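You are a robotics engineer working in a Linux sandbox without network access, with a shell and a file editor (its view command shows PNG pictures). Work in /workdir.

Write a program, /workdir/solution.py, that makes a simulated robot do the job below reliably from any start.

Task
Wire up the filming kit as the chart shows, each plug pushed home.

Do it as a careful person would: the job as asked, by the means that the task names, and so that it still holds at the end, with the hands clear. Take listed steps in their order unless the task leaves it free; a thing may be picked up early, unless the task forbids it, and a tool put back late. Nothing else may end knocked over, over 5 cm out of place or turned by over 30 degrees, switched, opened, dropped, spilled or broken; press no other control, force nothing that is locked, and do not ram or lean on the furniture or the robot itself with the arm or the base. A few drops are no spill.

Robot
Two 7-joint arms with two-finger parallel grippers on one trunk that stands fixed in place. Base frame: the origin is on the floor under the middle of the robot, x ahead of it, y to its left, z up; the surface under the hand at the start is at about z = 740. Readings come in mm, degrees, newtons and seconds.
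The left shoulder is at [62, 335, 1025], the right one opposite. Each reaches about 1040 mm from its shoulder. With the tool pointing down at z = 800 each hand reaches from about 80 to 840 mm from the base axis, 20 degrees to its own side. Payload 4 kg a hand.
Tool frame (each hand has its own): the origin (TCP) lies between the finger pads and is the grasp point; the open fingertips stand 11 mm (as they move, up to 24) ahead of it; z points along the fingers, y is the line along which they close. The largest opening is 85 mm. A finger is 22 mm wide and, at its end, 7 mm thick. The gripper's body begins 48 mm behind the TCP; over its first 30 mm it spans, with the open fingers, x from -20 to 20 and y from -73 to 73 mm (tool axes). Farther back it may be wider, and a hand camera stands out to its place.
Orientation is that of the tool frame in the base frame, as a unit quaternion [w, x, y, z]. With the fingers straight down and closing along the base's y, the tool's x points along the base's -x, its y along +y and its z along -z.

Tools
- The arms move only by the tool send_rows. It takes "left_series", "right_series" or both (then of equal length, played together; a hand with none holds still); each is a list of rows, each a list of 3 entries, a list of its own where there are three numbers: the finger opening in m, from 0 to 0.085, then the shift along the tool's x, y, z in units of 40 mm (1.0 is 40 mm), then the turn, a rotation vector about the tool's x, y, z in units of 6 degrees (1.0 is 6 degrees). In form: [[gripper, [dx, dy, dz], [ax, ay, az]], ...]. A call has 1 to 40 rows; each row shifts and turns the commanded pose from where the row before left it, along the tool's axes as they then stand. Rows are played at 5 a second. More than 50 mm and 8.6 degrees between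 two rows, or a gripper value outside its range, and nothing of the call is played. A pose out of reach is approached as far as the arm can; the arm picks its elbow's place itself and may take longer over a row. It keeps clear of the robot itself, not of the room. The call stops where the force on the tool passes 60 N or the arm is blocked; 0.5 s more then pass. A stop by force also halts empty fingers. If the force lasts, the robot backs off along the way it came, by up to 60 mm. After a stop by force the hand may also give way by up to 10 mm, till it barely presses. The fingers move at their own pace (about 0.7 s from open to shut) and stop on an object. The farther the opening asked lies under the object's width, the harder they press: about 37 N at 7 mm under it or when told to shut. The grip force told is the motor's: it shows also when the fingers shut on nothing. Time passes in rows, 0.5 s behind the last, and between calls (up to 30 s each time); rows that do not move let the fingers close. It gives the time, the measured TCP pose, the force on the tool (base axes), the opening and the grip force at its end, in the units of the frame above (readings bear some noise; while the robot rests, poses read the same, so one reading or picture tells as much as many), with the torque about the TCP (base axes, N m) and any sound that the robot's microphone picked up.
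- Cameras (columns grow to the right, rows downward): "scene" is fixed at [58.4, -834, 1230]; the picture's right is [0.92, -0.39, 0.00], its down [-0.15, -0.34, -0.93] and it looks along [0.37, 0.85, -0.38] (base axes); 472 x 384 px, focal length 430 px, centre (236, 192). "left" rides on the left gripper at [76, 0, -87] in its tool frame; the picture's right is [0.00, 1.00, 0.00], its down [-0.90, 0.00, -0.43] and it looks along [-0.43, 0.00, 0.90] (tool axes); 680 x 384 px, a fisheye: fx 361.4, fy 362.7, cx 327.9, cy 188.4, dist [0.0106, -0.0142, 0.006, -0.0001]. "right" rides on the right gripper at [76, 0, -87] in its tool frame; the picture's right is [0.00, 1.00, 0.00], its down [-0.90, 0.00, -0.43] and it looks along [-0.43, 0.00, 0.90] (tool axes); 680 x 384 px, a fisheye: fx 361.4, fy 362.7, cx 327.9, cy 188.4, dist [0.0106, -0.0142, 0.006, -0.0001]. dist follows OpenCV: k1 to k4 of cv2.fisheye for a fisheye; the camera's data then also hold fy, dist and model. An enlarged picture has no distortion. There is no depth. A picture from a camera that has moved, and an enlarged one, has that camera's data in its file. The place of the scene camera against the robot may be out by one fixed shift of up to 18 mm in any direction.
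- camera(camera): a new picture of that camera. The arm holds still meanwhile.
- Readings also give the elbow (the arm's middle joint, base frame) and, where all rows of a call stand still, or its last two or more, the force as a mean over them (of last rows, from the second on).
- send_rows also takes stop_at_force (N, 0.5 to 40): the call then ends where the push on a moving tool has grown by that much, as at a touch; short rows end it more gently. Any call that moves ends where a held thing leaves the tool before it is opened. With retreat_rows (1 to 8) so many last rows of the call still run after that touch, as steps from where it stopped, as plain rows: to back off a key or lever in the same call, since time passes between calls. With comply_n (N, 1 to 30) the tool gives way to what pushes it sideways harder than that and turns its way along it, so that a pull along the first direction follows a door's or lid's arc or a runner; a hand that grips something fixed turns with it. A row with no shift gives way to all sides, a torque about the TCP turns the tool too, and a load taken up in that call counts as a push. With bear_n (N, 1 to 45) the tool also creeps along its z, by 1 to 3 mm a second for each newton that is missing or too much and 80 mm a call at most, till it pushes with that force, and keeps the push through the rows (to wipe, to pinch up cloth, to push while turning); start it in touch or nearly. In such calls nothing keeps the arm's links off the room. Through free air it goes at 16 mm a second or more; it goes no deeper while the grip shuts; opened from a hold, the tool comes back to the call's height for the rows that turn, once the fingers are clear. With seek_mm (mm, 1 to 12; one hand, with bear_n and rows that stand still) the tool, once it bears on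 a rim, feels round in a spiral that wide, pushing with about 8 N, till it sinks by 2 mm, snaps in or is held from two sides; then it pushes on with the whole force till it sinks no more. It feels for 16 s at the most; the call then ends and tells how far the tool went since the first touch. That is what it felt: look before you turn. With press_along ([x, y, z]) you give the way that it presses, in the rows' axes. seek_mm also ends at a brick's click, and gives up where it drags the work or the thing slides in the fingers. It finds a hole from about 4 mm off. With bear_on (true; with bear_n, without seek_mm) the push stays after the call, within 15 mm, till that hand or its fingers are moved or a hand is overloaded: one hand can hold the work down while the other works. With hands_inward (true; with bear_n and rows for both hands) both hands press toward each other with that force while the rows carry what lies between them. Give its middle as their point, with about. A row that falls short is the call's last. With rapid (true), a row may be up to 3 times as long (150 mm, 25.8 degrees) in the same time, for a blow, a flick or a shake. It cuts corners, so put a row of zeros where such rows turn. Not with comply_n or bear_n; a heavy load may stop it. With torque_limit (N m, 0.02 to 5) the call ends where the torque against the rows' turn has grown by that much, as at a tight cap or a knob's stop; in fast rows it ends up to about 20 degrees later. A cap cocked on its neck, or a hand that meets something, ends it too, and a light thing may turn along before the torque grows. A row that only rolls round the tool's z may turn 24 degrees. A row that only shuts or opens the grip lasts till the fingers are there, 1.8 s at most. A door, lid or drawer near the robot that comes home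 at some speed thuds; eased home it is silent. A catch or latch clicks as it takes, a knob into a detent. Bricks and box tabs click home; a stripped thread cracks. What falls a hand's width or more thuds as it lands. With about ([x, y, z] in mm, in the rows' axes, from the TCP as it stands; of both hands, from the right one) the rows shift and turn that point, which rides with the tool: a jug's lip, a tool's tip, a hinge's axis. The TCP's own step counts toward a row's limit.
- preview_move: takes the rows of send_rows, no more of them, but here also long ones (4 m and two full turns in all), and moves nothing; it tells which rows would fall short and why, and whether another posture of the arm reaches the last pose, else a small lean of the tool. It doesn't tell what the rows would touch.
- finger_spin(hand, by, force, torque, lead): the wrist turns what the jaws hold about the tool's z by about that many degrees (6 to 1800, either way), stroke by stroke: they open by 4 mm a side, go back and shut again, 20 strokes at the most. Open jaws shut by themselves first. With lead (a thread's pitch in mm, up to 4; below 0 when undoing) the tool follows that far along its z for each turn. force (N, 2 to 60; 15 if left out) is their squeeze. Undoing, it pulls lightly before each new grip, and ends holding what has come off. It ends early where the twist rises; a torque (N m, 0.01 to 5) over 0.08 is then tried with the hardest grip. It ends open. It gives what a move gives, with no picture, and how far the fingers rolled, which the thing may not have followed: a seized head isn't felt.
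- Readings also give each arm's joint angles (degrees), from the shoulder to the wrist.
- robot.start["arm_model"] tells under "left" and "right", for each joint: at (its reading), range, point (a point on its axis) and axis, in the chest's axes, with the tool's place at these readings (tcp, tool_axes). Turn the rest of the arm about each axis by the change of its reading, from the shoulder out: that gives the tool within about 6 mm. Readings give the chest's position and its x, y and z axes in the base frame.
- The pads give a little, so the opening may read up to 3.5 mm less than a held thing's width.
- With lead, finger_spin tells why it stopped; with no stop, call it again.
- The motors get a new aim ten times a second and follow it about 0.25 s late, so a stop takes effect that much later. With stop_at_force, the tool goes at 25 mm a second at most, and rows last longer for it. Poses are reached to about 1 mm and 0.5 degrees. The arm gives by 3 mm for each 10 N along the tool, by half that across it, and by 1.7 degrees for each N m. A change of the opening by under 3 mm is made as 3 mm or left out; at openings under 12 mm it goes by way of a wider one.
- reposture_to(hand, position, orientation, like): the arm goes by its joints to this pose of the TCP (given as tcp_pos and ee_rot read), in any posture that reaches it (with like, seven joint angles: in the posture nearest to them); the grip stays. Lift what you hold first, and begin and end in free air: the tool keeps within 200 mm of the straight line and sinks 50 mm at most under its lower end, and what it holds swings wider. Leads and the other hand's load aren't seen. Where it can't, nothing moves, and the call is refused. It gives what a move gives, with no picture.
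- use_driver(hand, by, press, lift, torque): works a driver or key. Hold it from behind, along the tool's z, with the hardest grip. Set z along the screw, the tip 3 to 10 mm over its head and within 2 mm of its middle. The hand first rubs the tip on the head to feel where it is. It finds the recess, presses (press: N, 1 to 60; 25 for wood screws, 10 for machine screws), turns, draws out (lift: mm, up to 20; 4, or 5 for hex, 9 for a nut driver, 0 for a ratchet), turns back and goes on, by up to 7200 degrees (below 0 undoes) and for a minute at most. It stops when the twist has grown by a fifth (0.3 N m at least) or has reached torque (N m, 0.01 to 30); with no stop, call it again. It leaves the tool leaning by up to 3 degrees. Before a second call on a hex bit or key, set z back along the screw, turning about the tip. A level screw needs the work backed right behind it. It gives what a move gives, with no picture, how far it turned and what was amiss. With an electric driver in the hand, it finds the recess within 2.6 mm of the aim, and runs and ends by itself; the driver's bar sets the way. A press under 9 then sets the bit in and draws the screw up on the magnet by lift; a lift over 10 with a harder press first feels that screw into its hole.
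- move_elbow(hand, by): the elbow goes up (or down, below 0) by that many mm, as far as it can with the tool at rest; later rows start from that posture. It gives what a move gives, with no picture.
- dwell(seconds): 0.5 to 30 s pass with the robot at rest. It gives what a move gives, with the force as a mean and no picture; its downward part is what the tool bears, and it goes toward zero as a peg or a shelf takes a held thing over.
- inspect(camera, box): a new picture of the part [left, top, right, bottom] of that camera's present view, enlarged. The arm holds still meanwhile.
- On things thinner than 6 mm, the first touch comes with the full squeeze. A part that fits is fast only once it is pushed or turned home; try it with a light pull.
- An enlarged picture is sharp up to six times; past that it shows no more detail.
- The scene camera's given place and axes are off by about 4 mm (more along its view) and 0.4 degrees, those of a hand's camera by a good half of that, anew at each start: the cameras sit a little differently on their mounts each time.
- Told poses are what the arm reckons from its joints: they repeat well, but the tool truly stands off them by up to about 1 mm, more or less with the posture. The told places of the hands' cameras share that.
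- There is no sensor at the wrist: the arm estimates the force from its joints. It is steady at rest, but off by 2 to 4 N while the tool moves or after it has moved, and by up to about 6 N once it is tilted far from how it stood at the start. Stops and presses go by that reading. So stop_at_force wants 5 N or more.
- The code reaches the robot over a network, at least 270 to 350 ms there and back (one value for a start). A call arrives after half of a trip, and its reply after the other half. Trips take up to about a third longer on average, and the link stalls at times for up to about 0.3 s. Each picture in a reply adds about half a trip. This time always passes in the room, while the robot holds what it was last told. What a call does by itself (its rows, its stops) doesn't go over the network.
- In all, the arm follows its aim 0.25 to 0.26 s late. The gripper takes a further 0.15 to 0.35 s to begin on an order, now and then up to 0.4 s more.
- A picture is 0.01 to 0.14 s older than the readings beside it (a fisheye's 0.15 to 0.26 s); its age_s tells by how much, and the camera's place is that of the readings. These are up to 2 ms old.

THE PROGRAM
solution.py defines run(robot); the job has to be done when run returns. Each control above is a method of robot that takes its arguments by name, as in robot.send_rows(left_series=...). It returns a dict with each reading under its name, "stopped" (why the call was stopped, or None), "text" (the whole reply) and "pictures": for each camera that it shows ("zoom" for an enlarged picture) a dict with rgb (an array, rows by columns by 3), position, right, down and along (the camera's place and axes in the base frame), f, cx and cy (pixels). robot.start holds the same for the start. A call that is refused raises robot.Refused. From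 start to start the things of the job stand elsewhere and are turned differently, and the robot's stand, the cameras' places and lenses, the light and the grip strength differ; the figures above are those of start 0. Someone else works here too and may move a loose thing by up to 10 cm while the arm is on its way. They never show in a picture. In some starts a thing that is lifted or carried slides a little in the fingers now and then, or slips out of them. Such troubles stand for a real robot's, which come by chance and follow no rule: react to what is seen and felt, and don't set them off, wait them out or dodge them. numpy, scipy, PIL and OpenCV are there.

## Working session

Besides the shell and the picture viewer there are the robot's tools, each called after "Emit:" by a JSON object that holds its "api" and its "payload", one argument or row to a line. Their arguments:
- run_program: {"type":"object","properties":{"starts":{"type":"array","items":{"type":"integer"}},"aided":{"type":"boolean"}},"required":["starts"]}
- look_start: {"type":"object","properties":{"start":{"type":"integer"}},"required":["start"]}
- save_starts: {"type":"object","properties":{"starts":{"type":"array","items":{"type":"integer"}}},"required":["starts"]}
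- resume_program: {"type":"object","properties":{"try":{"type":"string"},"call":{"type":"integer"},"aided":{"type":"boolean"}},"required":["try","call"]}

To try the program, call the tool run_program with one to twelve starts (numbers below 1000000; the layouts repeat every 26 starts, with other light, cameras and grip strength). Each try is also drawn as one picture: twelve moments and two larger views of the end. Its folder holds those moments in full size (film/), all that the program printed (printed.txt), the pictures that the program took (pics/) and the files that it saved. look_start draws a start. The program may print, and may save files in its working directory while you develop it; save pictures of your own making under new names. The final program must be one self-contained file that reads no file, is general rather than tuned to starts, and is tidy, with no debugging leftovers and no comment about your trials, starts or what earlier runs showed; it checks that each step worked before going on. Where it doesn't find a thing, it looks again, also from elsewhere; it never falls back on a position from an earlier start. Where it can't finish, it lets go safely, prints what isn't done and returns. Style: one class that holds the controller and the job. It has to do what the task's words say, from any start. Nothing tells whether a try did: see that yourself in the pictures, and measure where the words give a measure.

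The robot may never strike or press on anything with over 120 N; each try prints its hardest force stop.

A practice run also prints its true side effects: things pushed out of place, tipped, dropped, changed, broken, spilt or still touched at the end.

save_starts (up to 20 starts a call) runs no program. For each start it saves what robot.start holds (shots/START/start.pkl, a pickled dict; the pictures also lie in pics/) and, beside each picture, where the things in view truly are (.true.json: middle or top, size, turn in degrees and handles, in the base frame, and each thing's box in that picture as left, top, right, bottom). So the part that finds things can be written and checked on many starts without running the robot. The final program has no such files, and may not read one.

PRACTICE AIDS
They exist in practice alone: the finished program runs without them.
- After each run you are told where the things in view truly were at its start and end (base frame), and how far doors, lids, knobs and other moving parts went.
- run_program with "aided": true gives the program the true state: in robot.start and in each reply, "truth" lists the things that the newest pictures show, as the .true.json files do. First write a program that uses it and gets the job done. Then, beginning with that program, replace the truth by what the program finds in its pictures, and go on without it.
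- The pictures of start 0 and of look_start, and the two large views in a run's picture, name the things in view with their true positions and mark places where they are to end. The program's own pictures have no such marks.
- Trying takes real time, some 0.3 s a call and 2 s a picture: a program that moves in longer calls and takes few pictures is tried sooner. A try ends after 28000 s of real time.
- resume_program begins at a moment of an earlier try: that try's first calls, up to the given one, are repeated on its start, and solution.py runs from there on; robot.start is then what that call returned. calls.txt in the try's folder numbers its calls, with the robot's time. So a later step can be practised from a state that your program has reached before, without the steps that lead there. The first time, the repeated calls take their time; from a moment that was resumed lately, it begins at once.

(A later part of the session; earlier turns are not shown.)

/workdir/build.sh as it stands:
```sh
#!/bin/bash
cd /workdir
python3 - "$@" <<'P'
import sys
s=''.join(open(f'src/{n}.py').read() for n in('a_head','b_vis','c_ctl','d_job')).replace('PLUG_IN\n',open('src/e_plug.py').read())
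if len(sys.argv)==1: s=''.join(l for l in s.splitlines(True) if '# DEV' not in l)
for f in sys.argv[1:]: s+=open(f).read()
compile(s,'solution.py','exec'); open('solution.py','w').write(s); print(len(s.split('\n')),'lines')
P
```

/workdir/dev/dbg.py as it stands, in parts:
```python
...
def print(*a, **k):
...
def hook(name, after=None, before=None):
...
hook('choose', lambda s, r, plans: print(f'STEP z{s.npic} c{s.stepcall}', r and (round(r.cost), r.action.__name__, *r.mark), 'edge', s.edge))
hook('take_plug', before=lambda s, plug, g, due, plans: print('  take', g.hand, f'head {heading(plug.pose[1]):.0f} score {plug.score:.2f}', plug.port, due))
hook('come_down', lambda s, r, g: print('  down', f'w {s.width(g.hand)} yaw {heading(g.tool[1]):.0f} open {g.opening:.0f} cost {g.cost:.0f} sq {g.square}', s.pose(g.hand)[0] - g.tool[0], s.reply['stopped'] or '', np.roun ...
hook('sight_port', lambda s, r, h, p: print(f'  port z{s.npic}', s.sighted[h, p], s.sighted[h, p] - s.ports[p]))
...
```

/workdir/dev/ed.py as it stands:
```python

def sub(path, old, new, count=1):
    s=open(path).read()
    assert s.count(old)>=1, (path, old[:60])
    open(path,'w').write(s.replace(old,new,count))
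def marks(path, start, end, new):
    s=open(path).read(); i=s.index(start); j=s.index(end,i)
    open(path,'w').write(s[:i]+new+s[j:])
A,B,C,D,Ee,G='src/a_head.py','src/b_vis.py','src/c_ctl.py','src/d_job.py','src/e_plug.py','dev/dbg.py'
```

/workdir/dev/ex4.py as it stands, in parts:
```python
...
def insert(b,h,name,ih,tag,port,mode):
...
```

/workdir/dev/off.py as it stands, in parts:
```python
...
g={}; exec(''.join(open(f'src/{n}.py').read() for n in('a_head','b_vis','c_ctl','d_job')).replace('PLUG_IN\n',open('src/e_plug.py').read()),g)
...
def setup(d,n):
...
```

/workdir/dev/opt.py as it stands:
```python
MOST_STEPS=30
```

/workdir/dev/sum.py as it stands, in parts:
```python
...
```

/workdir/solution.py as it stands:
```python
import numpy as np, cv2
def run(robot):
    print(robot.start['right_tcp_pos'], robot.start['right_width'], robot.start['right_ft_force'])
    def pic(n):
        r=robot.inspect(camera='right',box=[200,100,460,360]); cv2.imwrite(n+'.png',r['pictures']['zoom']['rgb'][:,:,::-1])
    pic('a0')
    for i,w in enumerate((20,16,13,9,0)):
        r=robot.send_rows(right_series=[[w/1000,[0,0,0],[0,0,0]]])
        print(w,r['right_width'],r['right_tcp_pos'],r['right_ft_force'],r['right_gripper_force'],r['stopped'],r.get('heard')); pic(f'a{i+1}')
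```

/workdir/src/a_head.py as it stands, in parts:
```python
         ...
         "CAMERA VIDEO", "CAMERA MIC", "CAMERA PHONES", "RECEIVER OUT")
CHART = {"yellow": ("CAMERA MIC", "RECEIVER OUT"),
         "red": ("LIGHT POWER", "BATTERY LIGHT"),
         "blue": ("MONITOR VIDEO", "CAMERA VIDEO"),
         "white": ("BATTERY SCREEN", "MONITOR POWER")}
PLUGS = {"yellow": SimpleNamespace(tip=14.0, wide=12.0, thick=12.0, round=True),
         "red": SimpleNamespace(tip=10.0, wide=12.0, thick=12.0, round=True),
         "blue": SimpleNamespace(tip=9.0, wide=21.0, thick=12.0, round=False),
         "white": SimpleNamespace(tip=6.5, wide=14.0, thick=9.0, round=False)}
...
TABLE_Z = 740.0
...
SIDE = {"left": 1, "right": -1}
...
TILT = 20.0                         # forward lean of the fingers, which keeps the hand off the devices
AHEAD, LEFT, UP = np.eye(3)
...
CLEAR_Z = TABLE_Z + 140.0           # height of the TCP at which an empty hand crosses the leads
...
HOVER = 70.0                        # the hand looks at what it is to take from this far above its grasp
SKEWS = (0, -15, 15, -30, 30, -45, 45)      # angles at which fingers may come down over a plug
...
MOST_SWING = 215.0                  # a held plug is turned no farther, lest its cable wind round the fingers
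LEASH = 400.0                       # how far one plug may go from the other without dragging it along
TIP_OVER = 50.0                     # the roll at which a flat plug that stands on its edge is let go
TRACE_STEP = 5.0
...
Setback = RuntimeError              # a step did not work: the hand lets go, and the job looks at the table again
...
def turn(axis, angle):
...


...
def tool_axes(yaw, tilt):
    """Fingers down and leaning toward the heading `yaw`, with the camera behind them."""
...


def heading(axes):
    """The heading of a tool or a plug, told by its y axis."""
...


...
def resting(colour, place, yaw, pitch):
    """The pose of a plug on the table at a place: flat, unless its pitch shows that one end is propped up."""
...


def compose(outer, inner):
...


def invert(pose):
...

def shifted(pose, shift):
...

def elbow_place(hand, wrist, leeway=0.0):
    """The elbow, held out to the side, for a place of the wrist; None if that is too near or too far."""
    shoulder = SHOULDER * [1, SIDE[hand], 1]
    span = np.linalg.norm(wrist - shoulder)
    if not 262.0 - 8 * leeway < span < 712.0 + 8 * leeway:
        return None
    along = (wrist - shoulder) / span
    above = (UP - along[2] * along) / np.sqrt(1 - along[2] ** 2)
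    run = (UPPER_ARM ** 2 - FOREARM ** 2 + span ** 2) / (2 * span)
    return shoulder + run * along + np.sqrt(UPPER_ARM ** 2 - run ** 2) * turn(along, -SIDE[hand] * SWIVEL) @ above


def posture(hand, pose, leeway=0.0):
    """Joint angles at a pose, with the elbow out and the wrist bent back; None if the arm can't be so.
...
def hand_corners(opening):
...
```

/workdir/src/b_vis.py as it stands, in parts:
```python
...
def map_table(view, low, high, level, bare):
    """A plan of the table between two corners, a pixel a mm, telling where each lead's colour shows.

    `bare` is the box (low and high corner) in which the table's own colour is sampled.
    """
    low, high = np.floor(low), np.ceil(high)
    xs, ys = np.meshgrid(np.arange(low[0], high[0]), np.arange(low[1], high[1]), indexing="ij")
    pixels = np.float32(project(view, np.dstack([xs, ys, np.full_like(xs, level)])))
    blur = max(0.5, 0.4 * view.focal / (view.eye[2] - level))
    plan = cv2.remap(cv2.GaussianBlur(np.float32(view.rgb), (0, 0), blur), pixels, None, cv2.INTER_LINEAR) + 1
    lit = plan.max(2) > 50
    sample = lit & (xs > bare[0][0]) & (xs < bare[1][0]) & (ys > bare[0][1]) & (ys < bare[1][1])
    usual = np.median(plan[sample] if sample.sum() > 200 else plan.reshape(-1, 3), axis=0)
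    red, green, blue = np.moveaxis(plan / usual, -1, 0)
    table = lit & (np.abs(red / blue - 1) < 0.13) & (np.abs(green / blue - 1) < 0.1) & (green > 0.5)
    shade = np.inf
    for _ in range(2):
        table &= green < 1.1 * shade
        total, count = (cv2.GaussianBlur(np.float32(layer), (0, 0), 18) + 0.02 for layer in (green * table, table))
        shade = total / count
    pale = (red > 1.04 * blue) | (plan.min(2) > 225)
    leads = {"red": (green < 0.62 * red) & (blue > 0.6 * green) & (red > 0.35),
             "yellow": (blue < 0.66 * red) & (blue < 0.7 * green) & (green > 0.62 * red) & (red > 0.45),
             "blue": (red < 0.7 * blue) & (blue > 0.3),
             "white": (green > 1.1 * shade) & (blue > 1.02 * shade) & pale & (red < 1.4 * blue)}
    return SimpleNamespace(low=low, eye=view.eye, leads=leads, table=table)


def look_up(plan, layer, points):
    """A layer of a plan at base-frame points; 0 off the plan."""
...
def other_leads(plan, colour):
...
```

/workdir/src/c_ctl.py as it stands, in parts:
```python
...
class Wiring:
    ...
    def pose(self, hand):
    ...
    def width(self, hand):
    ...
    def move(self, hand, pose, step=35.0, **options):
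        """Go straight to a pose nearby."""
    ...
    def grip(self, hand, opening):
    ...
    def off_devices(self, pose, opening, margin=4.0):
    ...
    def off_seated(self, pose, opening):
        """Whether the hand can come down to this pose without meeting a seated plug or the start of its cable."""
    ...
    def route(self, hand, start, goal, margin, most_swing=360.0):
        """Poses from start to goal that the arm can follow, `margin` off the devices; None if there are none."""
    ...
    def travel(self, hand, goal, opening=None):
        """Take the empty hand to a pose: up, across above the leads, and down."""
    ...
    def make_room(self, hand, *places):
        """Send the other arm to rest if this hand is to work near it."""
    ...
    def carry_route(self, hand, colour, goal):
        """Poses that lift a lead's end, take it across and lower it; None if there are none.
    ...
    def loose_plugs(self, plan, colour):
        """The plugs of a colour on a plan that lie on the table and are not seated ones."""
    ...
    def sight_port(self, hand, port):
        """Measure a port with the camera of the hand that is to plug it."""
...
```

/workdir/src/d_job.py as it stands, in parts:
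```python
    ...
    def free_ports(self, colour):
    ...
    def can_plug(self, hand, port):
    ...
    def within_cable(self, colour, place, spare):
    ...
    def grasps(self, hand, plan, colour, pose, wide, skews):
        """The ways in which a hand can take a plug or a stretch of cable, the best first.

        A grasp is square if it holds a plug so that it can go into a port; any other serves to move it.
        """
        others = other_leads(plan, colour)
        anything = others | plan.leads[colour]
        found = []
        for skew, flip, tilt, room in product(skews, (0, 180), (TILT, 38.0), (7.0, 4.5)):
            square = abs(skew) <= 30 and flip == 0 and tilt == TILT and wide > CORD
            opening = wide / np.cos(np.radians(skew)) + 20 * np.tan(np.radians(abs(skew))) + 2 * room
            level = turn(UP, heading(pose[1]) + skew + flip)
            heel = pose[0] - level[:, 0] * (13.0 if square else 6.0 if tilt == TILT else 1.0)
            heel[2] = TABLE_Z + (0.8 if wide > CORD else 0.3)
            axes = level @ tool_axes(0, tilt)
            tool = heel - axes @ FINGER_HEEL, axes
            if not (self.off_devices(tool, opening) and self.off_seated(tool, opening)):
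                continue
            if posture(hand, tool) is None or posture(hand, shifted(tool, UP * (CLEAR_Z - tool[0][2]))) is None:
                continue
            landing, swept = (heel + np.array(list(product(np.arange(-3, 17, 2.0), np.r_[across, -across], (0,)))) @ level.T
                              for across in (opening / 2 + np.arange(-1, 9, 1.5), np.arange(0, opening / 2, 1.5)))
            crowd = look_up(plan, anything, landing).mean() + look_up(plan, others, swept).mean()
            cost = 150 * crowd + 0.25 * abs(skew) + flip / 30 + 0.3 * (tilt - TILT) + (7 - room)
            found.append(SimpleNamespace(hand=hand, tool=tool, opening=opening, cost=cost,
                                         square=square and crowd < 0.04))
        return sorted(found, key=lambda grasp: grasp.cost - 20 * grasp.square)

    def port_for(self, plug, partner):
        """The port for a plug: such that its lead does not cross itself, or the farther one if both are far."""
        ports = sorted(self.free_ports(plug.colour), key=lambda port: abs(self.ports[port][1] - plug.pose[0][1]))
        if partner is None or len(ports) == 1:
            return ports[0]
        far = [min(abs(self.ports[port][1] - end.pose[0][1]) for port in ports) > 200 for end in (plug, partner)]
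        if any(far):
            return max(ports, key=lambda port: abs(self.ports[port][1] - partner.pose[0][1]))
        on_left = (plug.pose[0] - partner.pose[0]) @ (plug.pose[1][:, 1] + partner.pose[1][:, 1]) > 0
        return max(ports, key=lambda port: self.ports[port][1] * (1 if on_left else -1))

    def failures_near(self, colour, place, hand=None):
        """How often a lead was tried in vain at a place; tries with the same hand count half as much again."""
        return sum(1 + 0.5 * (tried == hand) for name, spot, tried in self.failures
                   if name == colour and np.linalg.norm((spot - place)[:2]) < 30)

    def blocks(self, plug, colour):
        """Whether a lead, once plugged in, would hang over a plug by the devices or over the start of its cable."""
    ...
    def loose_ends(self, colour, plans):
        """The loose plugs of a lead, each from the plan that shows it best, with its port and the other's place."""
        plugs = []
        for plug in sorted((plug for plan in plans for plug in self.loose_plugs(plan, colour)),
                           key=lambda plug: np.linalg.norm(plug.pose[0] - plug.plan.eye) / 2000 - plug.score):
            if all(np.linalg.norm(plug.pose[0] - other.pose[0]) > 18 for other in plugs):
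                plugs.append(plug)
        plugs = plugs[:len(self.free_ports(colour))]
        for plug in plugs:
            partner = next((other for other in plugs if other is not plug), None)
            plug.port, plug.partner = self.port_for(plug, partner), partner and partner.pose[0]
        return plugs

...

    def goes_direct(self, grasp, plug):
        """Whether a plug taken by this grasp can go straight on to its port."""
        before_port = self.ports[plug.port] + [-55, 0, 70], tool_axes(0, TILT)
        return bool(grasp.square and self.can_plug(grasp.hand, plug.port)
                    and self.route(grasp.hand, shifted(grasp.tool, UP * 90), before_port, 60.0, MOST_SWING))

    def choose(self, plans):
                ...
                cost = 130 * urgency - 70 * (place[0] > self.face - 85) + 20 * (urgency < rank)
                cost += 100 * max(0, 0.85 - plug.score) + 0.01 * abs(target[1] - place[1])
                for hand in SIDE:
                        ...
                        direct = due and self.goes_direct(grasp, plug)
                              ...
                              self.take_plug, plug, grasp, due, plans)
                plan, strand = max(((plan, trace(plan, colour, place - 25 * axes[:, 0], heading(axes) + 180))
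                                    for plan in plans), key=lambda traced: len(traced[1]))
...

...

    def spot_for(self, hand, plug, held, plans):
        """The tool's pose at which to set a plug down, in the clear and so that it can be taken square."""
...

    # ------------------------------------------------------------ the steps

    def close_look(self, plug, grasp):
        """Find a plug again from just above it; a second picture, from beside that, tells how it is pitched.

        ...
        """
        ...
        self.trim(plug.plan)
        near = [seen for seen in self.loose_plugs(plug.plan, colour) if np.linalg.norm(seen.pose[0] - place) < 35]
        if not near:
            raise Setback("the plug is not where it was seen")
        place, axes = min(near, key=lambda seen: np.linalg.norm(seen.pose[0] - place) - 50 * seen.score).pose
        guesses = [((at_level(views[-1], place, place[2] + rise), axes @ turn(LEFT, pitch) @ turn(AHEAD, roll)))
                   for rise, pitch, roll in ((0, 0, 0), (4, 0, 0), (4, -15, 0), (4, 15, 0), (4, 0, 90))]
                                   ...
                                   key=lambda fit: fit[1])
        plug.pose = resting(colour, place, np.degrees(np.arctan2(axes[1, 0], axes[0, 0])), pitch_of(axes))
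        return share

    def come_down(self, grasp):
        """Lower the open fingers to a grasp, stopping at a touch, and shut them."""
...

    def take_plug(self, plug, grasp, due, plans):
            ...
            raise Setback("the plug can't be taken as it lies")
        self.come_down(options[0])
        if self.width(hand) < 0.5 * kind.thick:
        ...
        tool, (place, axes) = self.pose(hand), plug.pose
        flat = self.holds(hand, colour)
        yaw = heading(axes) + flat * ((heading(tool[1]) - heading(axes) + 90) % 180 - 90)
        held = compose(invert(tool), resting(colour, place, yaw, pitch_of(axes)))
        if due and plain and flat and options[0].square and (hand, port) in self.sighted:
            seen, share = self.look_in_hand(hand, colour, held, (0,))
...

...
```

```bash
cd /workdir && rm -rf src_015 && cp -r src src_015 && cat > dev/e1.py <<'E'
exec(open('dev/ed.py').read())
sub(A,'''CHART = {"yellow": ("CAMERA MIC", "RECEIVER OUT"),
         "red": ("LIGHT POWER", "BATTERY LIGHT"),
''','''CHART = {"red": ("LIGHT POWER", "BATTERY LIGHT"),
         "yellow": ("CAMERA MIC", "RECEIVER OUT"),
''')
sub(A,'''LEASH = 400.0                       # how far one plug may go from the other without dragging it along
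''','''BENDS = (0, -25, 25, -50, 50)       # how a plug that is set down may be turned from the way its cable trails
''')
sub(B,'(red < 0.7 * blue)','(red < 0.82 * blue)')
sub(D,'''            if posture(hand, tool) is None or posture(hand, shifted(tool, UP * (CLEAR_Z - tool[0][2]))) is None:
                continue
''','''            if any(posture(hand, shifted(tool, UP * rise)) is None for rise in (0, HOVER, CLEAR_Z - tool[0][2])):
                continue
''')
sub(D,'''            crowd = look_up(plan, anything, landing).mean() + look_up(plan, others, swept).mean()
''','''            beside = np.abs((swept - pose[0]) @ pose[1][:, 1]) > wide / 2 + 2.5 + blur
            crowd = look_up(plan, anything, landing).mean()
            crowd += np.where(beside, look_up(plan, anything, swept), look_up(plan, others, swept)).mean()
''')
sub(D,'''        found = []
        for skew, flip''','''        sight = pose[0] - plan.eye
        blur = 7 * abs(sight @ pose[1][:, 1] / sight[2])        # a plug seen at a slant looks wider
        found = []
        for skew, flip''')
marks(D,'    def port_for(','    def failures_near','''    def ports_for(self, plug, partner):
        """The ports for a plug, the better first: the farther one if both are far, else one that leaves no twist."""
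        ports = self.free_ports(plug.colour)
        if partner is None:
            return sorted(ports, key=lambda port: abs(self.ports[port][1] - plug.pose[0][1]))
        if any(min(abs(self.ports[port][1] - end.pose[0][1]) for port in ports) > 200 for end in (plug, partner)):
            return sorted(ports, key=lambda port: -abs(self.ports[port][1] - partner.pose[0][1]))
        on_left = (plug.pose[0] - partner.pose[0]) @ (plug.pose[1][:, 1] + partner.pose[1][:, 1]) > 0
        return sorted(ports, key=lambda port: self.ports[port][1] * (-1 if on_left else 1))

''')
sub(D,'''each from the plan that shows it best, with its port and the other's place."""''','''each from the plan that shows it best, and with its ports."""''')
sub(D,'''            partner = next((other for other in plugs if other is not plug), None)
            plug.port, plug.partner = self.port_for(plug, partner), partner and partner.pose[0]
''','''            plug.ports = self.ports_for(plug, next((other for other in plugs if other is not plug), None))
''')
marks(D,'    def goes_direct(','                plan, strand = max(','''    def goes_direct(self, hand, tool, port):
        """Whether a plug that a hand takes at this pose can go straight on to a port."""
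        before_port = self.ports[port] + [-55, 0, 70], tool_axes(0, TILT)
        return self.can_plug(hand, port) and self.route(hand, shifted(tool, UP * 90), before_port, 60.0, MOST_SWING)

    def choose(self, plans):
        """The most promising next step; None if there is none.

        The leads go in the order of the chart, but plugs that a lead would cover are first taken out of its way.
        """
        def offer(cost, place, hand, action, *arguments):
            cost += 25 * self.failures_near(colour, place, hand)
            steps.append(SimpleNamespace(cost=cost, mark=(colour, place, hand), action=action, arguments=arguments))

        steps = []
        for rank, colour in enumerate(CHART):
            plugs = self.loose_ends(colour, plans)
            for plug in plugs:
                place, axes = plug.pose
                urgency = next(early for early, name in enumerate(CHART) if name == colour or self.blocks(plug, name))
                cost = 130 * urgency - 70 * (place[0] > self.face - 85) + 20 * (urgency < rank)
                cost += 100 * max(0, 0.85 - plug.score) + 0.01 * abs(self.ports[plug.ports[0]][1] - place[1])
                for hand in SIDE:
                    for grasp in self.grasps(hand, plug.plan, colour, plug.pose, PLUGS[colour].wide, SKEWS)[:1]:
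                        ports = plug.ports if urgency == rank and grasp.square else ()
                        port = next((port for port in ports if self.goes_direct(hand, grasp.tool, port)), None)
                        toil = 25 if port is None else 6 * ports.index(port) + reach_over(hand, self.ports[port])
                        offer(cost + grasp.cost + toil + reach_over(hand, place), place, hand,
                              self.take_plug, plug, grasp, port, plans)
''')
sub(A,'''def elbow_place(''','''def reach_over(hand, place):
    """The cost of a hand's reaching over to the other side."""
    return 0.04 * max(0, -SIDE[hand] * place[1])


def elbow_place(''')
marks(D,'    def spot_for(','    # ------------------------------------------------------------ the steps','''    def spots(self, plug, plans):
        """Poses at which a plug may be set down, the best first: in the clear, and with its cable trailing behind."""
        colour, target = plug.colour, self.ports[plug.ports[0]]
        paired = len(plug.ports) > 1
        clearances = [cv2.distanceTransform(np.uint8(~(other_leads(plan, colour) | plan.leads[colour] & paired)),
                                            cv2.DIST_L2, 3) for plan in plans]
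        anchor, spots = plug.pose[0] - 130 * plug.pose[1][:, 0], []
        for x, y, bend in product(np.arange(self.edge + 60, self.face - 95, 20.0), np.arange(-400, 401, 25.0), BENDS):
            place = np.array([x, self.middle + y, TABLE_Z + PLUGS[colour].thick / 2])
            trail = place - anchor
            axes = turn(UP, np.degrees(np.arctan2(trail[1], trail[0])) + bend)
            plan, clearance = min(zip(plans, clearances), key=lambda pair: abs(pair[0].eye[1] - place[1]))
            room = look_up(plan, clearance, place + np.outer((-25, -8, 8, 25), axes[:, 0])).min()
            cost = (0.1 * np.linalg.norm(place - plug.pose[0]) + 0.3 * max(0, 130 - np.linalg.norm(trail))
                    + 2 * max(0, 28 - room) + 0.03 * abs(place[1] - target[1]) + 0.3 * abs(bend)
                    + 0.05 * abs(self.face - 150 - x) + 30 * self.failures_near(colour, place))
            if self.within_cable(colour, place, 60):
                spots.append((cost, (place, axes)))
        return [pose for _, pose in sorted(spots, key=lambda spot: spot[0])]

    def spot_for(self, hand, plug, held, plans):
        """The tool's pose at which to set a plug down so that a hand can take it from there to a port."""
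        def handy(place, axes):
            retakes = [(place + axes @ [-10, 0, 22] + shift, axes @ tool_axes(yaw, TILT))
                       for yaw, shift in product((0, -15, 15), (-15 * AHEAD, 15 * AHEAD, 120 * UP))]
            return (all(self.off_devices(retake, 45) and self.off_seated(retake, 45) for retake in retakes)
                    and any(all(posture(taker, retake) is not None for retake in retakes)
                            and self.goes_direct(taker, retakes[0], port) for taker, port in takers))

        takers = [(taker, port) for taker, port in product(SIDE, plug.ports) if self.can_plug(taker, port)]
        kind = PLUGS[plug.colour]
        on_edge = not kind.round and abs(self.width(hand) - kind.thick) < 2
        rolls = np.array([1, -1]) * (-1) ** len(self.failures) * TIP_OVER if on_edge else [0.0]
        for (place, axes), roll in product(self.spots(plug, plans), rolls):
            tool = compose((place, axes @ turn(AHEAD, roll)), invert(held))
            lowest = (tool[0] + hand_corners(self.width(hand) + 14) @ tool[1].T)[:, 2].min()
            tool = shifted(tool, UP * max(0.0, TABLE_Z + 0.5 - lowest))
            if (all(posture(hand, shifted(tool, UP * rise)) is not None for rise in (0, 120))
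                    and self.off_devices(tool, 45) and self.off_seated(tool, 45) and handy(place, axes)
                    and self.carry_route(hand, plug.colour, shifted(tool, UP * 25))):
                return tool
        raise Setback("no room to set the plug down")

''')
marks(D,'    def come_down(','        flat = self.holds','''    def pick_up(self, grasp):
        """Lower the open fingers to a grasp, stopping at a touch, and take hold. Gives the tool's pose at the table.

        The fingers close in small steps and squeeze only when raised a little, so that nothing is wedged under them.
        """
        hand = grasp.hand
        self.travel(hand, shifted(grasp.tool, UP * HOVER), grasp.opening)
        if not self.move(hand, shifted(grasp.tool, UP * 30), step=15, stop_at_force=12):
            raise Setback("something is in the way")
        self.move(hand, grasp.tool, step=3, stop_at_force=7)
        if self.pose(hand)[0][2] > grasp.tool[0][2] + 6:
            raise Setback("the fingers met something")
        while 0 < self.opening[hand] > self.width(hand) - 1.5:
            self.grip(hand, self.opening[hand] - 4 if self.opening[hand] > 9 else 0)
        tool = self.pose(hand)
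        self.move(hand, shifted(self.aim[hand], UP * 4), step=2)
        self.grip(hand, 0)
        return tool

    def take_plug(self, plug, grasp, port, plans):
        """Take a loose plug and put it into a port, if one is given and the grasp allows; else move it into the open."""
        hand, colour, kind = grasp.hand, plug.colour, PLUGS[plug.colour]
        self.make_room(hand, plug.pose[0])
        if port:
            self.make_room(hand, self.ports[port])
            self.sight_port(hand, port)
        plain = self.close_look(plug, grasp) > 0.5
        options = self.grasps(hand, plug.plan, colour, plug.pose, kind.wide, SKEWS)
        if not options:
            raise Setback("the plug can't be taken as it lies")
        tool, (place, axes) = self.pick_up(options[0]), plug.pose
        if self.width(hand) < 0.5 * kind.thick:
            raise Setback("the fingers shut on nothing")
''')
sub(D,'if due and plain and flat and options[0].square and (hand, port) in self.sighted:','if port and plain and flat and options[0].square:')
sub(D,'self.come_down(options[0])','self.pick_up(options[0])')
sub(D,'''        near = [seen for seen in self.loose_plugs(plug.plan, colour) if np.linalg.norm(seen.pose[0] - place) < 35]
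        if not near:
            raise Setback("the plug is not where it was seen")
        place, axes = min(near, key=lambda seen: np.linalg.norm(seen.pose[0] - place) - 50 * seen.score).pose
''','''        near = [seen for seen in self.loose_plugs(plug.plan, colour) if np.linalg.norm(seen.pose[0] - place) < 35]
        place, axes = min(near, key=lambda seen: np.linalg.norm(seen.pose[0] - place) - 50 * seen.score, default=plug).pose
''')
sub(D,'''        plug.pose = resting(colour''','''        if not near and share < 0.5:
            raise Setback("the plug is not where it was seen")
        plug.pose = resting(colour''')
sub(G,"lambda s, plug, g, due, plans: print('  take', g.hand, f'head {heading(plug.pose[1]):.0f} score {plug.score:.2f}', plug.port, due)","lambda s, plug, g, port, plans: print('  take', g.hand, f'head {heading(plug.pose[1]):.0f} score {plug.score:.2f}', port)")
sub(G,"hook('come_down'","hook('pick_up'")
sub(G,"s.pose(g.hand)[0] - g.tool[0]","r[0] - g.tool[0]")
E
python3 dev/e1.py && grep -n "plug.port\b\|partner\b" src/d_job.py; grep -n "def drag_out" -A45 src/d_job.py | grep -n "aim"; sed -n '/def drag_goal/,/def hoist/p' src/d_job.py | head -8
```

```text
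47:    def ports_for(self, plug, partner):
50:        if partner is None:
52:        if any(min(abs(self.ports[port][1] - end.pose[0][1]) for port in ports) > 200 for end in (plug, partner)):
53:            return sorted(ports, key=lambda port: -abs(self.ports[port][1] - partner.pose[0][1]))
54:        on_left = (plug.pose[0] - partner.pose[0]) @ (plug.pose[1][:, 1] + partner.pose[1][:, 1]) > 0
39:338-            trailed, tool = dragged(end, place, shift, length), shifted(self.aim[hand], shift)
    def drag_goal(self, hand, colour, end, place, length):
        """The tool's pose that brings a lead's end into the open, when it is held `length` from it at a place."""
        goals = []
        for x, y in product(np.arange(self.edge + 40, self.face - 80, 25.0), np.arange(-300, 301, 30.0)):
            shift = np.array([x - place[0], y, 0])
            trailed, tool = dragged(end, place, shift, length), shifted(self.aim[hand], shift)
            if (self.within_cable(colour, place + shift, length + 30) and abs(place[1] + y - self.middle) < 480
                    and self.off_devices(tool, 30, 15) and self.off_seated(tool, 30)
```

```bash
cd /workdir && python3 - <<'E'
exec(open('dev/ed.py').read())
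sub(D,'while 0 < self.opening[hand] > self.width(hand) - 1.5:','while self.opening[hand] > max(0, self.width(hand) - 1.5):')
E
cat > dev/offs.py <<'E'
# offline: choose + spot_for on saved overviews
import sys,time; sys.path.insert(0,'dev')
from off import *
for a in sys.argv[1:]:
    d,n=a.split(':'); w,plans=setup(d,int(n)); t=time.time(); s=w.choose(plans)
    print(a,round(time.time()-t,1),s and (round(s.cost),s.action.__name__,s.mark, s.arguments[2] if s.action.__name__=='take_plug' else ''),end=' ')
    if s.action.__name__=='take_plug' and not s.arguments[2]:
        plug,grasp=s.arguments[:2]; h=grasp.hand; w.aim={h:grasp.tool}; w.reply={h+'_width':g['PLUGS'][plug.colour].wide}; w.opening[h]=0
        held=g['compose'](g['invert'](grasp.tool),plug.pose); t=time.time()
        try:
            tool=w.spot_for(h,plug,held,plans); p=g['compose'](tool,held); print('head',round(g['heading'](plug.pose[1])),'->',p[0],round(g['heading'](p[1])),'mid',round(w.middle),round(time.time()-t,1),end='')
        except RuntimeError as e: print(e,round(time.time()-t,1),end='')
    print()
E
python3 dev/offs.py $(for d in 015_start0 015_start11 015_start14 015_start16 015_start18 015_start20 014_start17 014_start8 013_start10 013_start13 012_start3 012_start5 011_start2 011_start7 011_start15; do echo $d:$(grep -m1 -o "STEP z[0-9]*" runs/$d/log.txt | cut -c7-); done) 015_start20:27 015_start20:31; nproc
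```

```text
015_start0:4 1.9 (-16, 'take_plug', ('blue', array([443.,  -1., 746.]), 'right'), None) head -82 -> [400. -96. 746.] -72 mid -121 0.1
015_start11:4 1.8 (-20, 'take_plug', ('blue', array([519.,  87., 746.]), 'left'), None) head -105 -> [462.   4. 746.] -114 mid -21 0.1
015_start14:4 1.8 (12, 'drag_out', ('blue', array([466., 180., 746.]), None), '') 
015_start16:4 2.0 (-61, 'take_plug', ('red', array([422.,  22., 746.]), 'left'), 'BATTERY LIGHT') 
015_start18:4 2.0 (-20, 'take_plug', ('blue', array([415.,  89., 746.]), 'left'), None) head -112 -> [358. -70. 746.] -111 mid -70 0.1
015_start20:4 2.0 (-19, 'take_plug', ('blue', array([492., 214., 746.]), 'left'), None) head -68 -> [452. 102. 746.] -88 mid 27 0.1
014_start17:4 1.8 (-19, 'take_plug', ('blue', array([471., 197., 746.]), 'left'), None) head -98 -> [428. 101. 746.] -105 mid 76 0.1
014_start8:4 2.0 (8, 'take_plug', ('red', array([ 391., -116.,  746.]), 'left'), 'LIGHT POWER') 
013_start10:4 1.9 (-14, 'take_plug', ('blue', array([444., 150., 746.]), 'left'), None) head -112 -> [363. -20. 746.] -114 mid 30 0.1
013_start13:4 2.1 (-17, 'take_plug', ('blue', array([428., 100., 746.]), 'left'), None) head -128 -> [322.   1. 746.] -157 mid -24 0.1
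012_start3:4 2.1 (-16, 'take_plug', ('blue', array([454., -29., 746.]), 'right'), None) head -75 -> [362. -72. 746.] -59 mid -122 6.1
012_start5:4 1.2 (21, 'take_plug', ('red', array([ 388., -185.,  746.]), 'left'), 'LIGHT POWER') 
011_start2:4 1.9 (-13, 'take_plug', ('red', array([ 556., -241.,  746.]), 'right'), None) head 82 -> [ 502. -144.  746.] 74 mid -19 0.1
011_start7:4 1.9 (-24, 'take_plug', ('blue', array([420.,  98., 746.]), 'left'), None) head -90 -> [382.  29. 746.] -101 mid -21 0.1
011_start15:4 2.0 (33, 'take_plug', ('red', array([376., 107., 746.]), 'right'), None) head 75 -> [433.  76. 746.] 21 mid 76 0.1
015_start20:27 1.3 (28, 'take_plug', ('red', array([ 325., -124.,  746.]), 'right'), 'BATTERY LIGHT') 
015_start20:31 1.9 (6, 'take_plug', ('red', array([453., -47., 746.]), 'left'), 'LIGHT POWER') 
2
```

```bash
cd /workdir && echo "MOST_STEPS=26" > dev/opt.py && ./build.sh dev/dbg.py dev/opt.py
```

```text
1378 lines
```

Emit:
{"api": "run_program", "payload": {
  "starts": [20,14,18,21,22,23,24,1],
  "aided": true
}}

```text
start 20: the program ran to its end; ended at 1193 s after 562 calls; force stops 0; side effects: none; picture: runs/017_start20/film.png
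truly, at the start (base frame, mm): red lead middle [344.0, -244.0, 743.0]; red plug middle [284.0, -119.0, 746.0], turned 13.0 degrees; red plug middle [342.0, -105.0, 746.0], turned 13.0 degrees; white lead middle [341.0, 205.0, 743.0]; white plug middle [343.0, 68.0, 744.0], turned -167.0 degrees; white plug middle [401.0, 82.0, 744.0], turned -167.0 degrees; blue lead middle [408.0, 325.0, 743.0]; blue plug middle [436.0, 190.0, 746.0], turned -155.0 degrees; blue plug middle [491.0, 214.0, 746.0], turned -155.0 degrees; yellow lead middle [509.0, -116.0, 743.0]; yellow plug middle [543.0, -19.0, 746.0], turned 3.0 degrees; yellow plug middle [602.0, -16.0, 746.0], turned 3.0 degrees
truly, at the end (base frame, mm): red lead middle [476.0, 375.0, 769.0]; red plug middle [534.0, 395.0, 791.0], turned 59.0 degrees; red plug middle [534.0, 266.0, 790.0], turned -91.0 degrees; white lead middle [430.0, 187.0, 765.0]; white plug middle [533.0, 90.0, 790.0], turned -91.0 degrees; white plug middle [533.0, 205.0, 790.0], turned -90.0 degrees; blue lead middle [480.0, 32.0, 765.0]; blue plug middle [534.0, 20.0, 790.0], turned -90.0 degrees; blue plug middle [534.0, -90.0, 790.0], turned -91.0 degrees; yellow lead middle [430.0, -183.0, 767.0]; yellow plug middle [537.0, -140.0, 790.0], turned -90.0 degrees; yellow plug middle [537.0, -300.0, 790.0], turned -90.0 degrees
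1193 All eight plugs are home.

start 14: the program ran to its end; ended at 985 s after 458 calls; force stops 0; side effects: none; picture: runs/017_start14/film.png
truly, at the start (base frame, mm): red lead middle [250.0, -219.0, 743.0]; red plug middle [264.0, -81.0, 746.0], turned -18.0 degrees; red plug middle [321.0, -100.0, 746.0], turned -18.0 degrees; white lead middle [302.0, 191.0, 743.0]; white plug middle [271.0, 58.0, 744.0], turned 180.0 degrees; white plug middle [331.0, 57.0, 744.0], turned 180.0 degrees; blue lead middle [435.0, 319.0, 743.0]; blue plug middle [406.0, 188.0, 746.0], turned 173.0 degrees; blue plug middle [465.0, 181.0, 746.0], turned 173.0 degrees; yellow lead middle [361.0, -160.0, 743.0]; yellow plug middle [357.0, -20.0, 746.0], turned -11.0 degrees; yellow plug middle [416.0, -31.0, 746.0], turned -11.0 degrees
truly, at the end (base frame, mm): red lead middle [385.0, 283.0, 768.0]; red plug middle [484.0, 265.0, 790.0], turned -89.0 degrees; red plug middle [485.0, 395.0, 790.0], turned -90.0 degrees; white lead middle [354.0, 151.0, 766.0]; white plug middle [483.0, 90.0, 790.0], turned -90.0 degrees; white plug middle [483.0, 205.0, 790.0], turned -90.0 degrees; blue lead middle [363.0, -37.0, 766.0]; blue plug middle [484.0, 20.0, 790.0], turned -90.0 degrees; blue plug middle [484.0, -90.0, 790.0], turned -90.0 degrees; yellow lead middle [356.0, -222.0, 766.0]; yellow plug middle [487.0, -140.0, 790.0], turned -90.0 degrees; yellow plug middle [487.0, -300.0, 790.0], turned -90.0 degrees
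985 All eight plugs are home.

start 18: the program ran to its end; ended at 1381 s after 621 calls; force stops 0; side effects: none; picture: runs/017_start18/film.png
truly, at the start (base frame, mm): red lead middle [334.0, -373.0, 744.0]; red plug middle [325.0, -235.0, 746.0], turned -8.0 degrees; red plug middle [384.0, -244.0, 746.0], turned -10.0 degrees; white lead middle [328.0, 94.0, 743.0]; white plug middle [279.0, -13.0, 744.0], turned 144.0 degrees; white plug middle [328.0, -48.0, 744.0], turned 144.0 degrees; blue lead middle [430.0, 230.0, 743.0]; blue plug middle [363.0, 116.0, 746.0], turned 153.0 degrees; blue plug middle [417.0, 89.0, 746.0], turned 153.0 degrees; yellow lead middle [387.0, -245.0, 743.0]; yellow plug middle [406.0, -106.0, 746.0], turned -20.0 degrees; yellow plug middle [463.0, -126.0, 746.0], turned -20.0 degrees; wiring chart middle [709.0, -27.0, 873.0], turned -93.0 degrees
truly, at the end (base frame, mm): red lead middle [443.0, 191.0, 763.0]; red plug middle [485.0, 165.0, 790.0], turned -90.0 degrees; red plug middle [485.0, 294.0, 790.0], turned -89.0 degrees; white lead middle [365.0, 52.0, 765.0]; white plug middle [483.0, 105.0, 790.0], turned -90.0 degrees; white plug middle [483.0, -10.0, 790.0], turned -91.0 degrees; blue lead middle [391.0, -75.0, 766.0]; blue plug middle [484.0, -189.0, 790.0], turned -92.0 degrees; blue plug middle [484.0, -81.0, 789.0], turned -88.0 degrees; yellow lead middle [371.0, -319.0, 766.0]; yellow plug middle [487.0, -400.0, 790.0], turned -90.0 degrees; yellow plug middle [487.0, -240.0, 790.0], turned -90.0 degrees
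1381 All eight plugs are home.

start 21: the program ran to its end; ended at 892 s after 435 calls; force stops 0; side effects: none; picture: runs/017_start21/film.png
truly, at the start (base frame, mm): red lead middle [392.0, -241.0, 743.0]; red plug middle [296.0, -141.0, 746.0], turned 32.0 degrees; red plug middle [347.0, -110.0, 746.0], turned 32.0 degrees; white lead middle [411.0, 172.0, 744.0]; white plug middle [319.0, 84.0, 744.0], turned 156.0 degrees; white plug middle [362.0, 35.0, 744.0], turned 148.0 degrees; blue lead middle [458.0, 244.0, 743.0]; blue plug middle [379.0, 131.0, 746.0], turned 157.0 degrees; blue plug middle [435.0, 108.0, 746.0], turned 155.0 degrees; yellow lead middle [496.0, -243.0, 743.0]; yellow plug middle [421.0, -135.0, 746.0], turned 33.0 degrees; yellow plug middle [471.0, -102.0, 746.0], turned 33.0 degrees
truly, at the end (base frame, mm): red lead middle [426.0, 322.0, 766.0]; red plug middle [535.0, 395.0, 791.0], turned -89.0 degrees; red plug middle [535.0, 265.0, 790.0], turned -90.0 degrees; white lead middle [425.0, 177.0, 764.0]; white plug middle [533.0, 90.0, 790.0], turned -90.0 degrees; white plug middle [533.0, 205.0, 790.0], turned -90.0 degrees; blue lead middle [404.0, -28.0, 764.0]; blue plug middle [534.0, -90.0, 790.0], turned -90.0 degrees; blue plug middle [534.0, 20.0, 790.0], turned -90.0 degrees; yellow lead middle [407.0, -209.0, 765.0]; yellow plug middle [537.0, -140.0, 791.0], turned -90.0 degrees; yellow plug middle [537.0, -300.0, 790.0], turned -90.0 degrees
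892 All eight plugs are home.

start 22: the program ran to its end; ended at 1532 s after 687 calls; force stops 0; side effects: none; picture: runs/017_start22/film.png
truly, at the start (base frame, mm): red lead middle [441.0, -336.0, 743.0]; red plug middle [394.0, -206.0, 746.0], turned 7.0 degrees; red plug middle [453.0, -198.0, 746.0], turned 7.0 degrees; white lead middle [426.0, 311.0, 743.0]; white plug middle [391.0, 179.0, 744.0], turned 178.0 degrees; white plug middle [451.0, 177.0, 744.0], turned 178.0 degrees; blue lead middle [478.0, 187.0, 744.0]; blue plug middle [420.0, 69.0, 746.0], turned 155.0 degrees; blue plug middle [474.0, 45.0, 746.0], turned 155.0 degrees; yellow lead middle [364.0, -210.0, 745.0]; yellow plug middle [378.0, -72.0, 746.0], turned -16.0 degrees; yellow plug middle [435.0, -90.0, 746.0], turned -16.0 degrees
truly, at the end (base frame, mm): red lead middle [417.0, 258.0, 771.0]; red plug middle [535.0, 345.0, 790.0], turned -90.0 degrees; red plug middle [535.0, 215.0, 790.0], turned -90.0 degrees; white lead middle [371.0, 36.0, 755.0]; white plug middle [533.0, 40.0, 790.0], turned -90.0 degrees; white plug middle [437.0, 140.0, 744.0], turned -62.0 degrees; blue lead middle [449.0, -8.0, 775.0]; blue plug middle [533.0, -31.0, 791.0], turned -89.0 degrees; blue plug middle [548.0, -86.0, 759.0], turned -172.0 degrees; yellow lead middle [430.0, -276.0, 778.0]; yellow plug middle [537.0, -190.0, 789.0], turned 90.0 degrees; yellow plug middle [537.0, -350.0, 790.0], turned -90.0 degrees
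1532 Not done: no plug is home in CAMERA VIDEO, BATTERY SCREEN.

start 23: the program ran to its end; ended at 966 s after 477 calls; force stops 0; side effects: none; picture: runs/017_start23/film.png
truly, at the start (base frame, mm): red lead middle [402.0, -184.0, 743.0]; red plug middle [299.0, -91.0, 746.0], turned 36.0 degrees; red plug middle [348.0, -56.0, 746.0], turned 36.0 degrees; white lead middle [309.0, 330.0, 743.0]; white plug middle [293.0, 194.0, 744.0], turned -174.0 degrees; white plug middle [352.0, 200.0, 744.0], turned -174.0 degrees; blue lead middle [392.0, 161.0, 743.0]; blue plug middle [335.0, 32.0, 746.0], turned 176.0 degrees; blue plug middle [395.0, 27.0, 746.0], turned 176.0 degrees; yellow lead middle [498.0, -212.0, 744.0]; yellow plug middle [473.0, -85.0, 746.0], turned 15.0 degrees; yellow plug middle [531.0, -70.0, 746.0], turned 15.0 degrees
truly, at the end (base frame, mm): red lead middle [445.0, 329.0, 761.0]; red plug middle [535.0, 395.0, 790.0], turned -90.0 degrees; red plug middle [535.0, 265.0, 790.0], turned -90.0 degrees; white lead middle [404.0, 153.0, 766.0]; white plug middle [533.0, 90.0, 790.0], turned -90.0 degrees; white plug middle [533.0, 206.0, 789.0], turned -92.0 degrees; blue lead middle [405.0, -18.0, 765.0]; blue plug middle [534.0, -90.0, 790.0], turned -90.0 degrees; blue plug middle [534.0, 20.0, 790.0], turned -90.0 degrees; yellow lead middle [409.0, -213.0, 769.0]; yellow plug middle [537.0, -140.0, 790.0], turned -90.0 degrees; yellow plug middle [537.0, -300.0, 790.0], turned -90.0 degrees
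966 All eight plugs are home.

start 24: the program ran to its end; ended at 1087 s after 509 calls; force stops 0; side effects: none; picture: runs/017_start24/film.png
truly, at the start (base frame, mm): red lead middle [320.0, -211.0, 745.0]; red plug middle [289.0, -76.0, 746.0], turned 1.0 degrees; red plug middle [348.0, -76.0, 746.0], turned -2.0 degrees; white lead middle [305.0, 164.0, 743.0]; white plug middle [355.0, 37.0, 744.0], turned -146.0 degrees; white plug middle [405.0, 71.0, 744.0], turned -146.0 degrees; blue lead middle [472.0, 350.0, 743.0]; blue plug middle [435.0, 217.0, 746.0], turned 177.0 degrees; blue plug middle [495.0, 213.0, 746.0], turned 177.0 degrees; yellow lead middle [384.0, -227.0, 743.0]; yellow plug middle [409.0, -89.0, 746.0], turned -22.0 degrees; yellow plug middle [465.0, -112.0, 746.0], turned -22.0 degrees
truly, at the end (base frame, mm): red lead middle [416.0, 327.0, 761.0]; red plug middle [535.0, 265.0, 790.0], turned -91.0 degrees; red plug middle [535.0, 394.0, 790.0], turned 90.0 degrees; white lead middle [405.0, 143.0, 766.0]; white plug middle [533.0, 90.0, 789.0], turned -90.0 degrees; white plug middle [533.0, 205.0, 790.0], turned -90.0 degrees; blue lead middle [439.0, 11.0, 764.0]; blue plug middle [534.0, -90.0, 790.0], turned -90.0 degrees; blue plug middle [534.0, 20.0, 789.0], turned 90.0 degrees; yellow lead middle [406.0, -222.0, 766.0]; yellow plug middle [537.0, -140.0, 790.0], turned -90.0 degrees; yellow plug middle [537.0, -300.0, 790.0], turned -90.0 degrees
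1087 All eight plugs are home.

start 1: the program ran to its end; ended at 1131 s after 529 calls; force stops 0; side effects: none; picture: runs/017_start1/film.png
truly, at the start (base frame, mm): red lead middle [398.0, -186.0, 743.0]; red plug middle [394.0, -48.0, 746.0], turned -11.0 degrees; red plug middle [453.0, -59.0, 746.0], turned -11.0 degrees; white lead middle [524.0, 217.0, 743.0]; white plug middle [506.0, 81.0, 744.0], turned -175.0 degrees; white plug middle [565.0, 86.0, 744.0], turned -175.0 degrees; blue lead middle [408.0, 163.0, 743.0]; blue plug middle [392.0, 26.0, 746.0], turned -174.0 degrees; blue plug middle [452.0, 32.0, 746.0], turned -174.0 degrees; yellow lead middle [552.0, -205.0, 743.0]; yellow plug middle [524.0, -67.0, 746.0], turned -1.0 degrees; yellow plug middle [584.0, -68.0, 746.0], turned -1.0 degrees
truly, at the end (base frame, mm): red lead middle [583.0, 294.0, 767.0]; red plug middle [635.0, 265.0, 790.0], turned -89.0 degrees; red plug middle [634.0, 394.0, 790.0], turned -89.0 degrees; white lead middle [532.0, 193.0, 766.0]; white plug middle [633.0, 90.0, 790.0], turned -91.0 degrees; white plug middle [633.0, 205.0, 790.0], turned -90.0 degrees; blue lead middle [503.0, -33.0, 766.0]; blue plug middle [634.0, -90.0, 790.0], turned -90.0 degrees; blue plug middle [634.0, 20.0, 790.0], turned -90.0 degrees; yellow lead middle [506.0, -222.0, 766.0]; yellow plug middle [637.0, -140.0, 791.0], turned -90.0 degrees; yellow plug middle [637.0, -300.0, 790.0], turned -90.0 degrees
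1130 All eight plugs are home.
```

```bash
cd /workdir && python3 dev/sum.py runs/017_*/log.txt | cut -c1-1400; grep -h " gap " runs/017_*/log.txt | awk '{print $5}' | sort -n | tr '\n' ' '
```

```text
017_start1:  | 38 Rtl L!13 | 147 Rd SHORT <the cable caught on something.> SHORT REPOST | 192 Ytr L!17 | 288 Rd SHORT <the cable caught on something.> SHORT REPOST | 342 Ytr L!18 | 424 Rtl L!14 | 514 Wtl mv | 567 Btl <the plug has slid too far in the fingers.> SHORT | 629 Btl mv REPOST | 697 Btr L!16 | 784 Btl L!23 | 884 Wtl L!12 | 965 Wtl L!8 ## 1130 All eight plugs are home.
017_start14:  | 39 Bd mv | 90 Rtr L!12 | 205 Rtl L!18 | 314 Ytr L!16 | 414 Ytr L!23 | 507 Btl mv | 555 Btl L!12 | 648 Btl L!12 | 732 Wtl L!14 | 815 Wtl L!14 ## 985 All eight plugs are home.
017_start18:  | 39 Btl mv | 102 Rtr L!21 | 214 Rtl mv REPOST | 313 Rtl L!12 | 398 Ytr mv | 469 Ytr L!17 | 557 Ytr L!11 | 653 Btl mv | 711 Btl L!8 | 790 Btl SHORT <the fingers shut on nothing.> | 830 Btr mv | 892 Btl mv REPOST | 962 Btl L!12 | 1040 Wtr mv SHORT <the carry ended early (None).> SHORT | 1094 Wtr <the fingers met something.> | 1138 Wtl L!14 | 1219 Wtl L!8 ## 1381 All eight plugs are home.
017_start20:  | 39 Btl mv | 98 Rtr L!6 | 203 Rd SHORT <the cable caught on something.> SHORT REPOST | 258 Rd SHORT <the cable caught on something.> | 313 Rtl L!10 | 400 Yd mv | 456 Ytr L!14 | 548 Ytr L!12 | 638 Btl L!12 | 724 Btl <the fingers shut on nothing.> | 768 Btr mv | 824 Btr <the fingers shut on nothing.> | 871 Btl L!14 | 953 Wtl L!8 | 1029 Wtl L!13 ## 1193 All eight plugs are home.
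017_start21:  | 34 Rtr L!12 | 138 Rtl L!15 | 239 Ytr L!16 | 338 Ytr L!16 | 419 Btl L!16 | 513 Btl mv | 569 Btl L!10 | 644 Wtl L!9 | 725 Wtl L!11 gap=2.1 ## 892 All eight plugs are home.
017_start22:  | 37 Btl mv | 98 Rtr L!16 | 205 Rtr mv SHORT <the carry ended early (stopped in row 1 (right hand): the he> | 271 Rd mv | 320 Rtl mv | 379 Rtl mv | 431 Rtr SHORT <the fingers shut on nothing.> | 473 Rtl mv | 530 Rtr mv | 596 Rtl mv | 650 Rtl SHORT <the fingers shut on nothing.> | 696 Rd mv | 745 Ytr L!9 | 848 Rtl mv | 897 Rd <the fingers met something.> | 926 Yd mv | 975 Rtl L!21 | 1079 Ytr L!21 | 1167 Btl L!13 | 1248 Bd <the cable is not where it was seen.> | 1268 Bd mv SHORT <the carry ended early (stopped in row 2 (right hand): the fo> | 1309 Wtl mv | 1366 Wtl L!18 | 1448 Wd <the white cable can't be taken either.> | 1453 Bd <the cable is not where it was seen.> | 1472 Wd mv ## 1532 Not done: no plug is home in CAMERA VIDEO, BATTERY SCREEN.
017_start23:  | 34 Rtr L!14 | 135 Rtl L!13 | 241 Ytr L!9 | 325 Yd mv SHORT <the carry ended early (stopped in row 4 (right hand): the fo> SHORT SHORT | 372 Yd mv | 427 Ytr L!17 | 508 Btl L!15 gap=2.13 | 591 Btl L!21 | 682 Wtl L!9 | 754 Wtl <the fingers shut on nothing.> | 809 Wtl L!9 ## 966 All eight plugs are home.
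017_start24:  | 38 Btl mv | 93 Rtr L!16 | 200 Rtl L B!14 | 340 Ytr L!13 | 430 Ytr L!20 | 515 Btl L!16 | 616 Btl SHORT mv REPOST | 685 Btl L!19 | 789 Wtl L!12 | 872 Wd mv | 930 Wtl L!7 ## 1087 All eight plugs are home.
-2.92 -0.8 -0.8 -0.75 -0.69 -0.62 -0.6 -0.46 -0.44 -0.3 -0.3 -0.27 -0.17 -0.17 -0.16 -0.11 -0.06 -0.01 -0.0 0.01 0.02 0.02 0.02 0.1 0.11 0.12 0.12 0.13 0.13 0.14 0.15 0.15 0.18 0.22 0.22 0.22 0.25 0.27 0.28 0.29 0.33 0.34 0.35 0.35 0.37 0.41 0.41 0.43 0.45 0.45 0.45 0.45 0.46 0.46 0.53 0.55 0.56 0.56 0.57 0.57 0.59 0.6 0.6 0.61 0.63 0.65 0.67 0.68 0.69 0.7 0.7 0.7 0.74 0.74 0.77 0.78 0.78 0.83 0.84 0.86 0.87 0.89 0.89 0.91 0.93 0.96 0.96 0.97 0.99 1.01 1.01 1.01 1.03 1.04 1.06 1.08 1.15 1.16 1.18 1.19 1.22 1.27 1.28 1.28 1.31 1.31 1.36 1.42 1.47 1.48 1.49 1.5 1.52 1.61 1.68 1.96 2.1 2.13 
```

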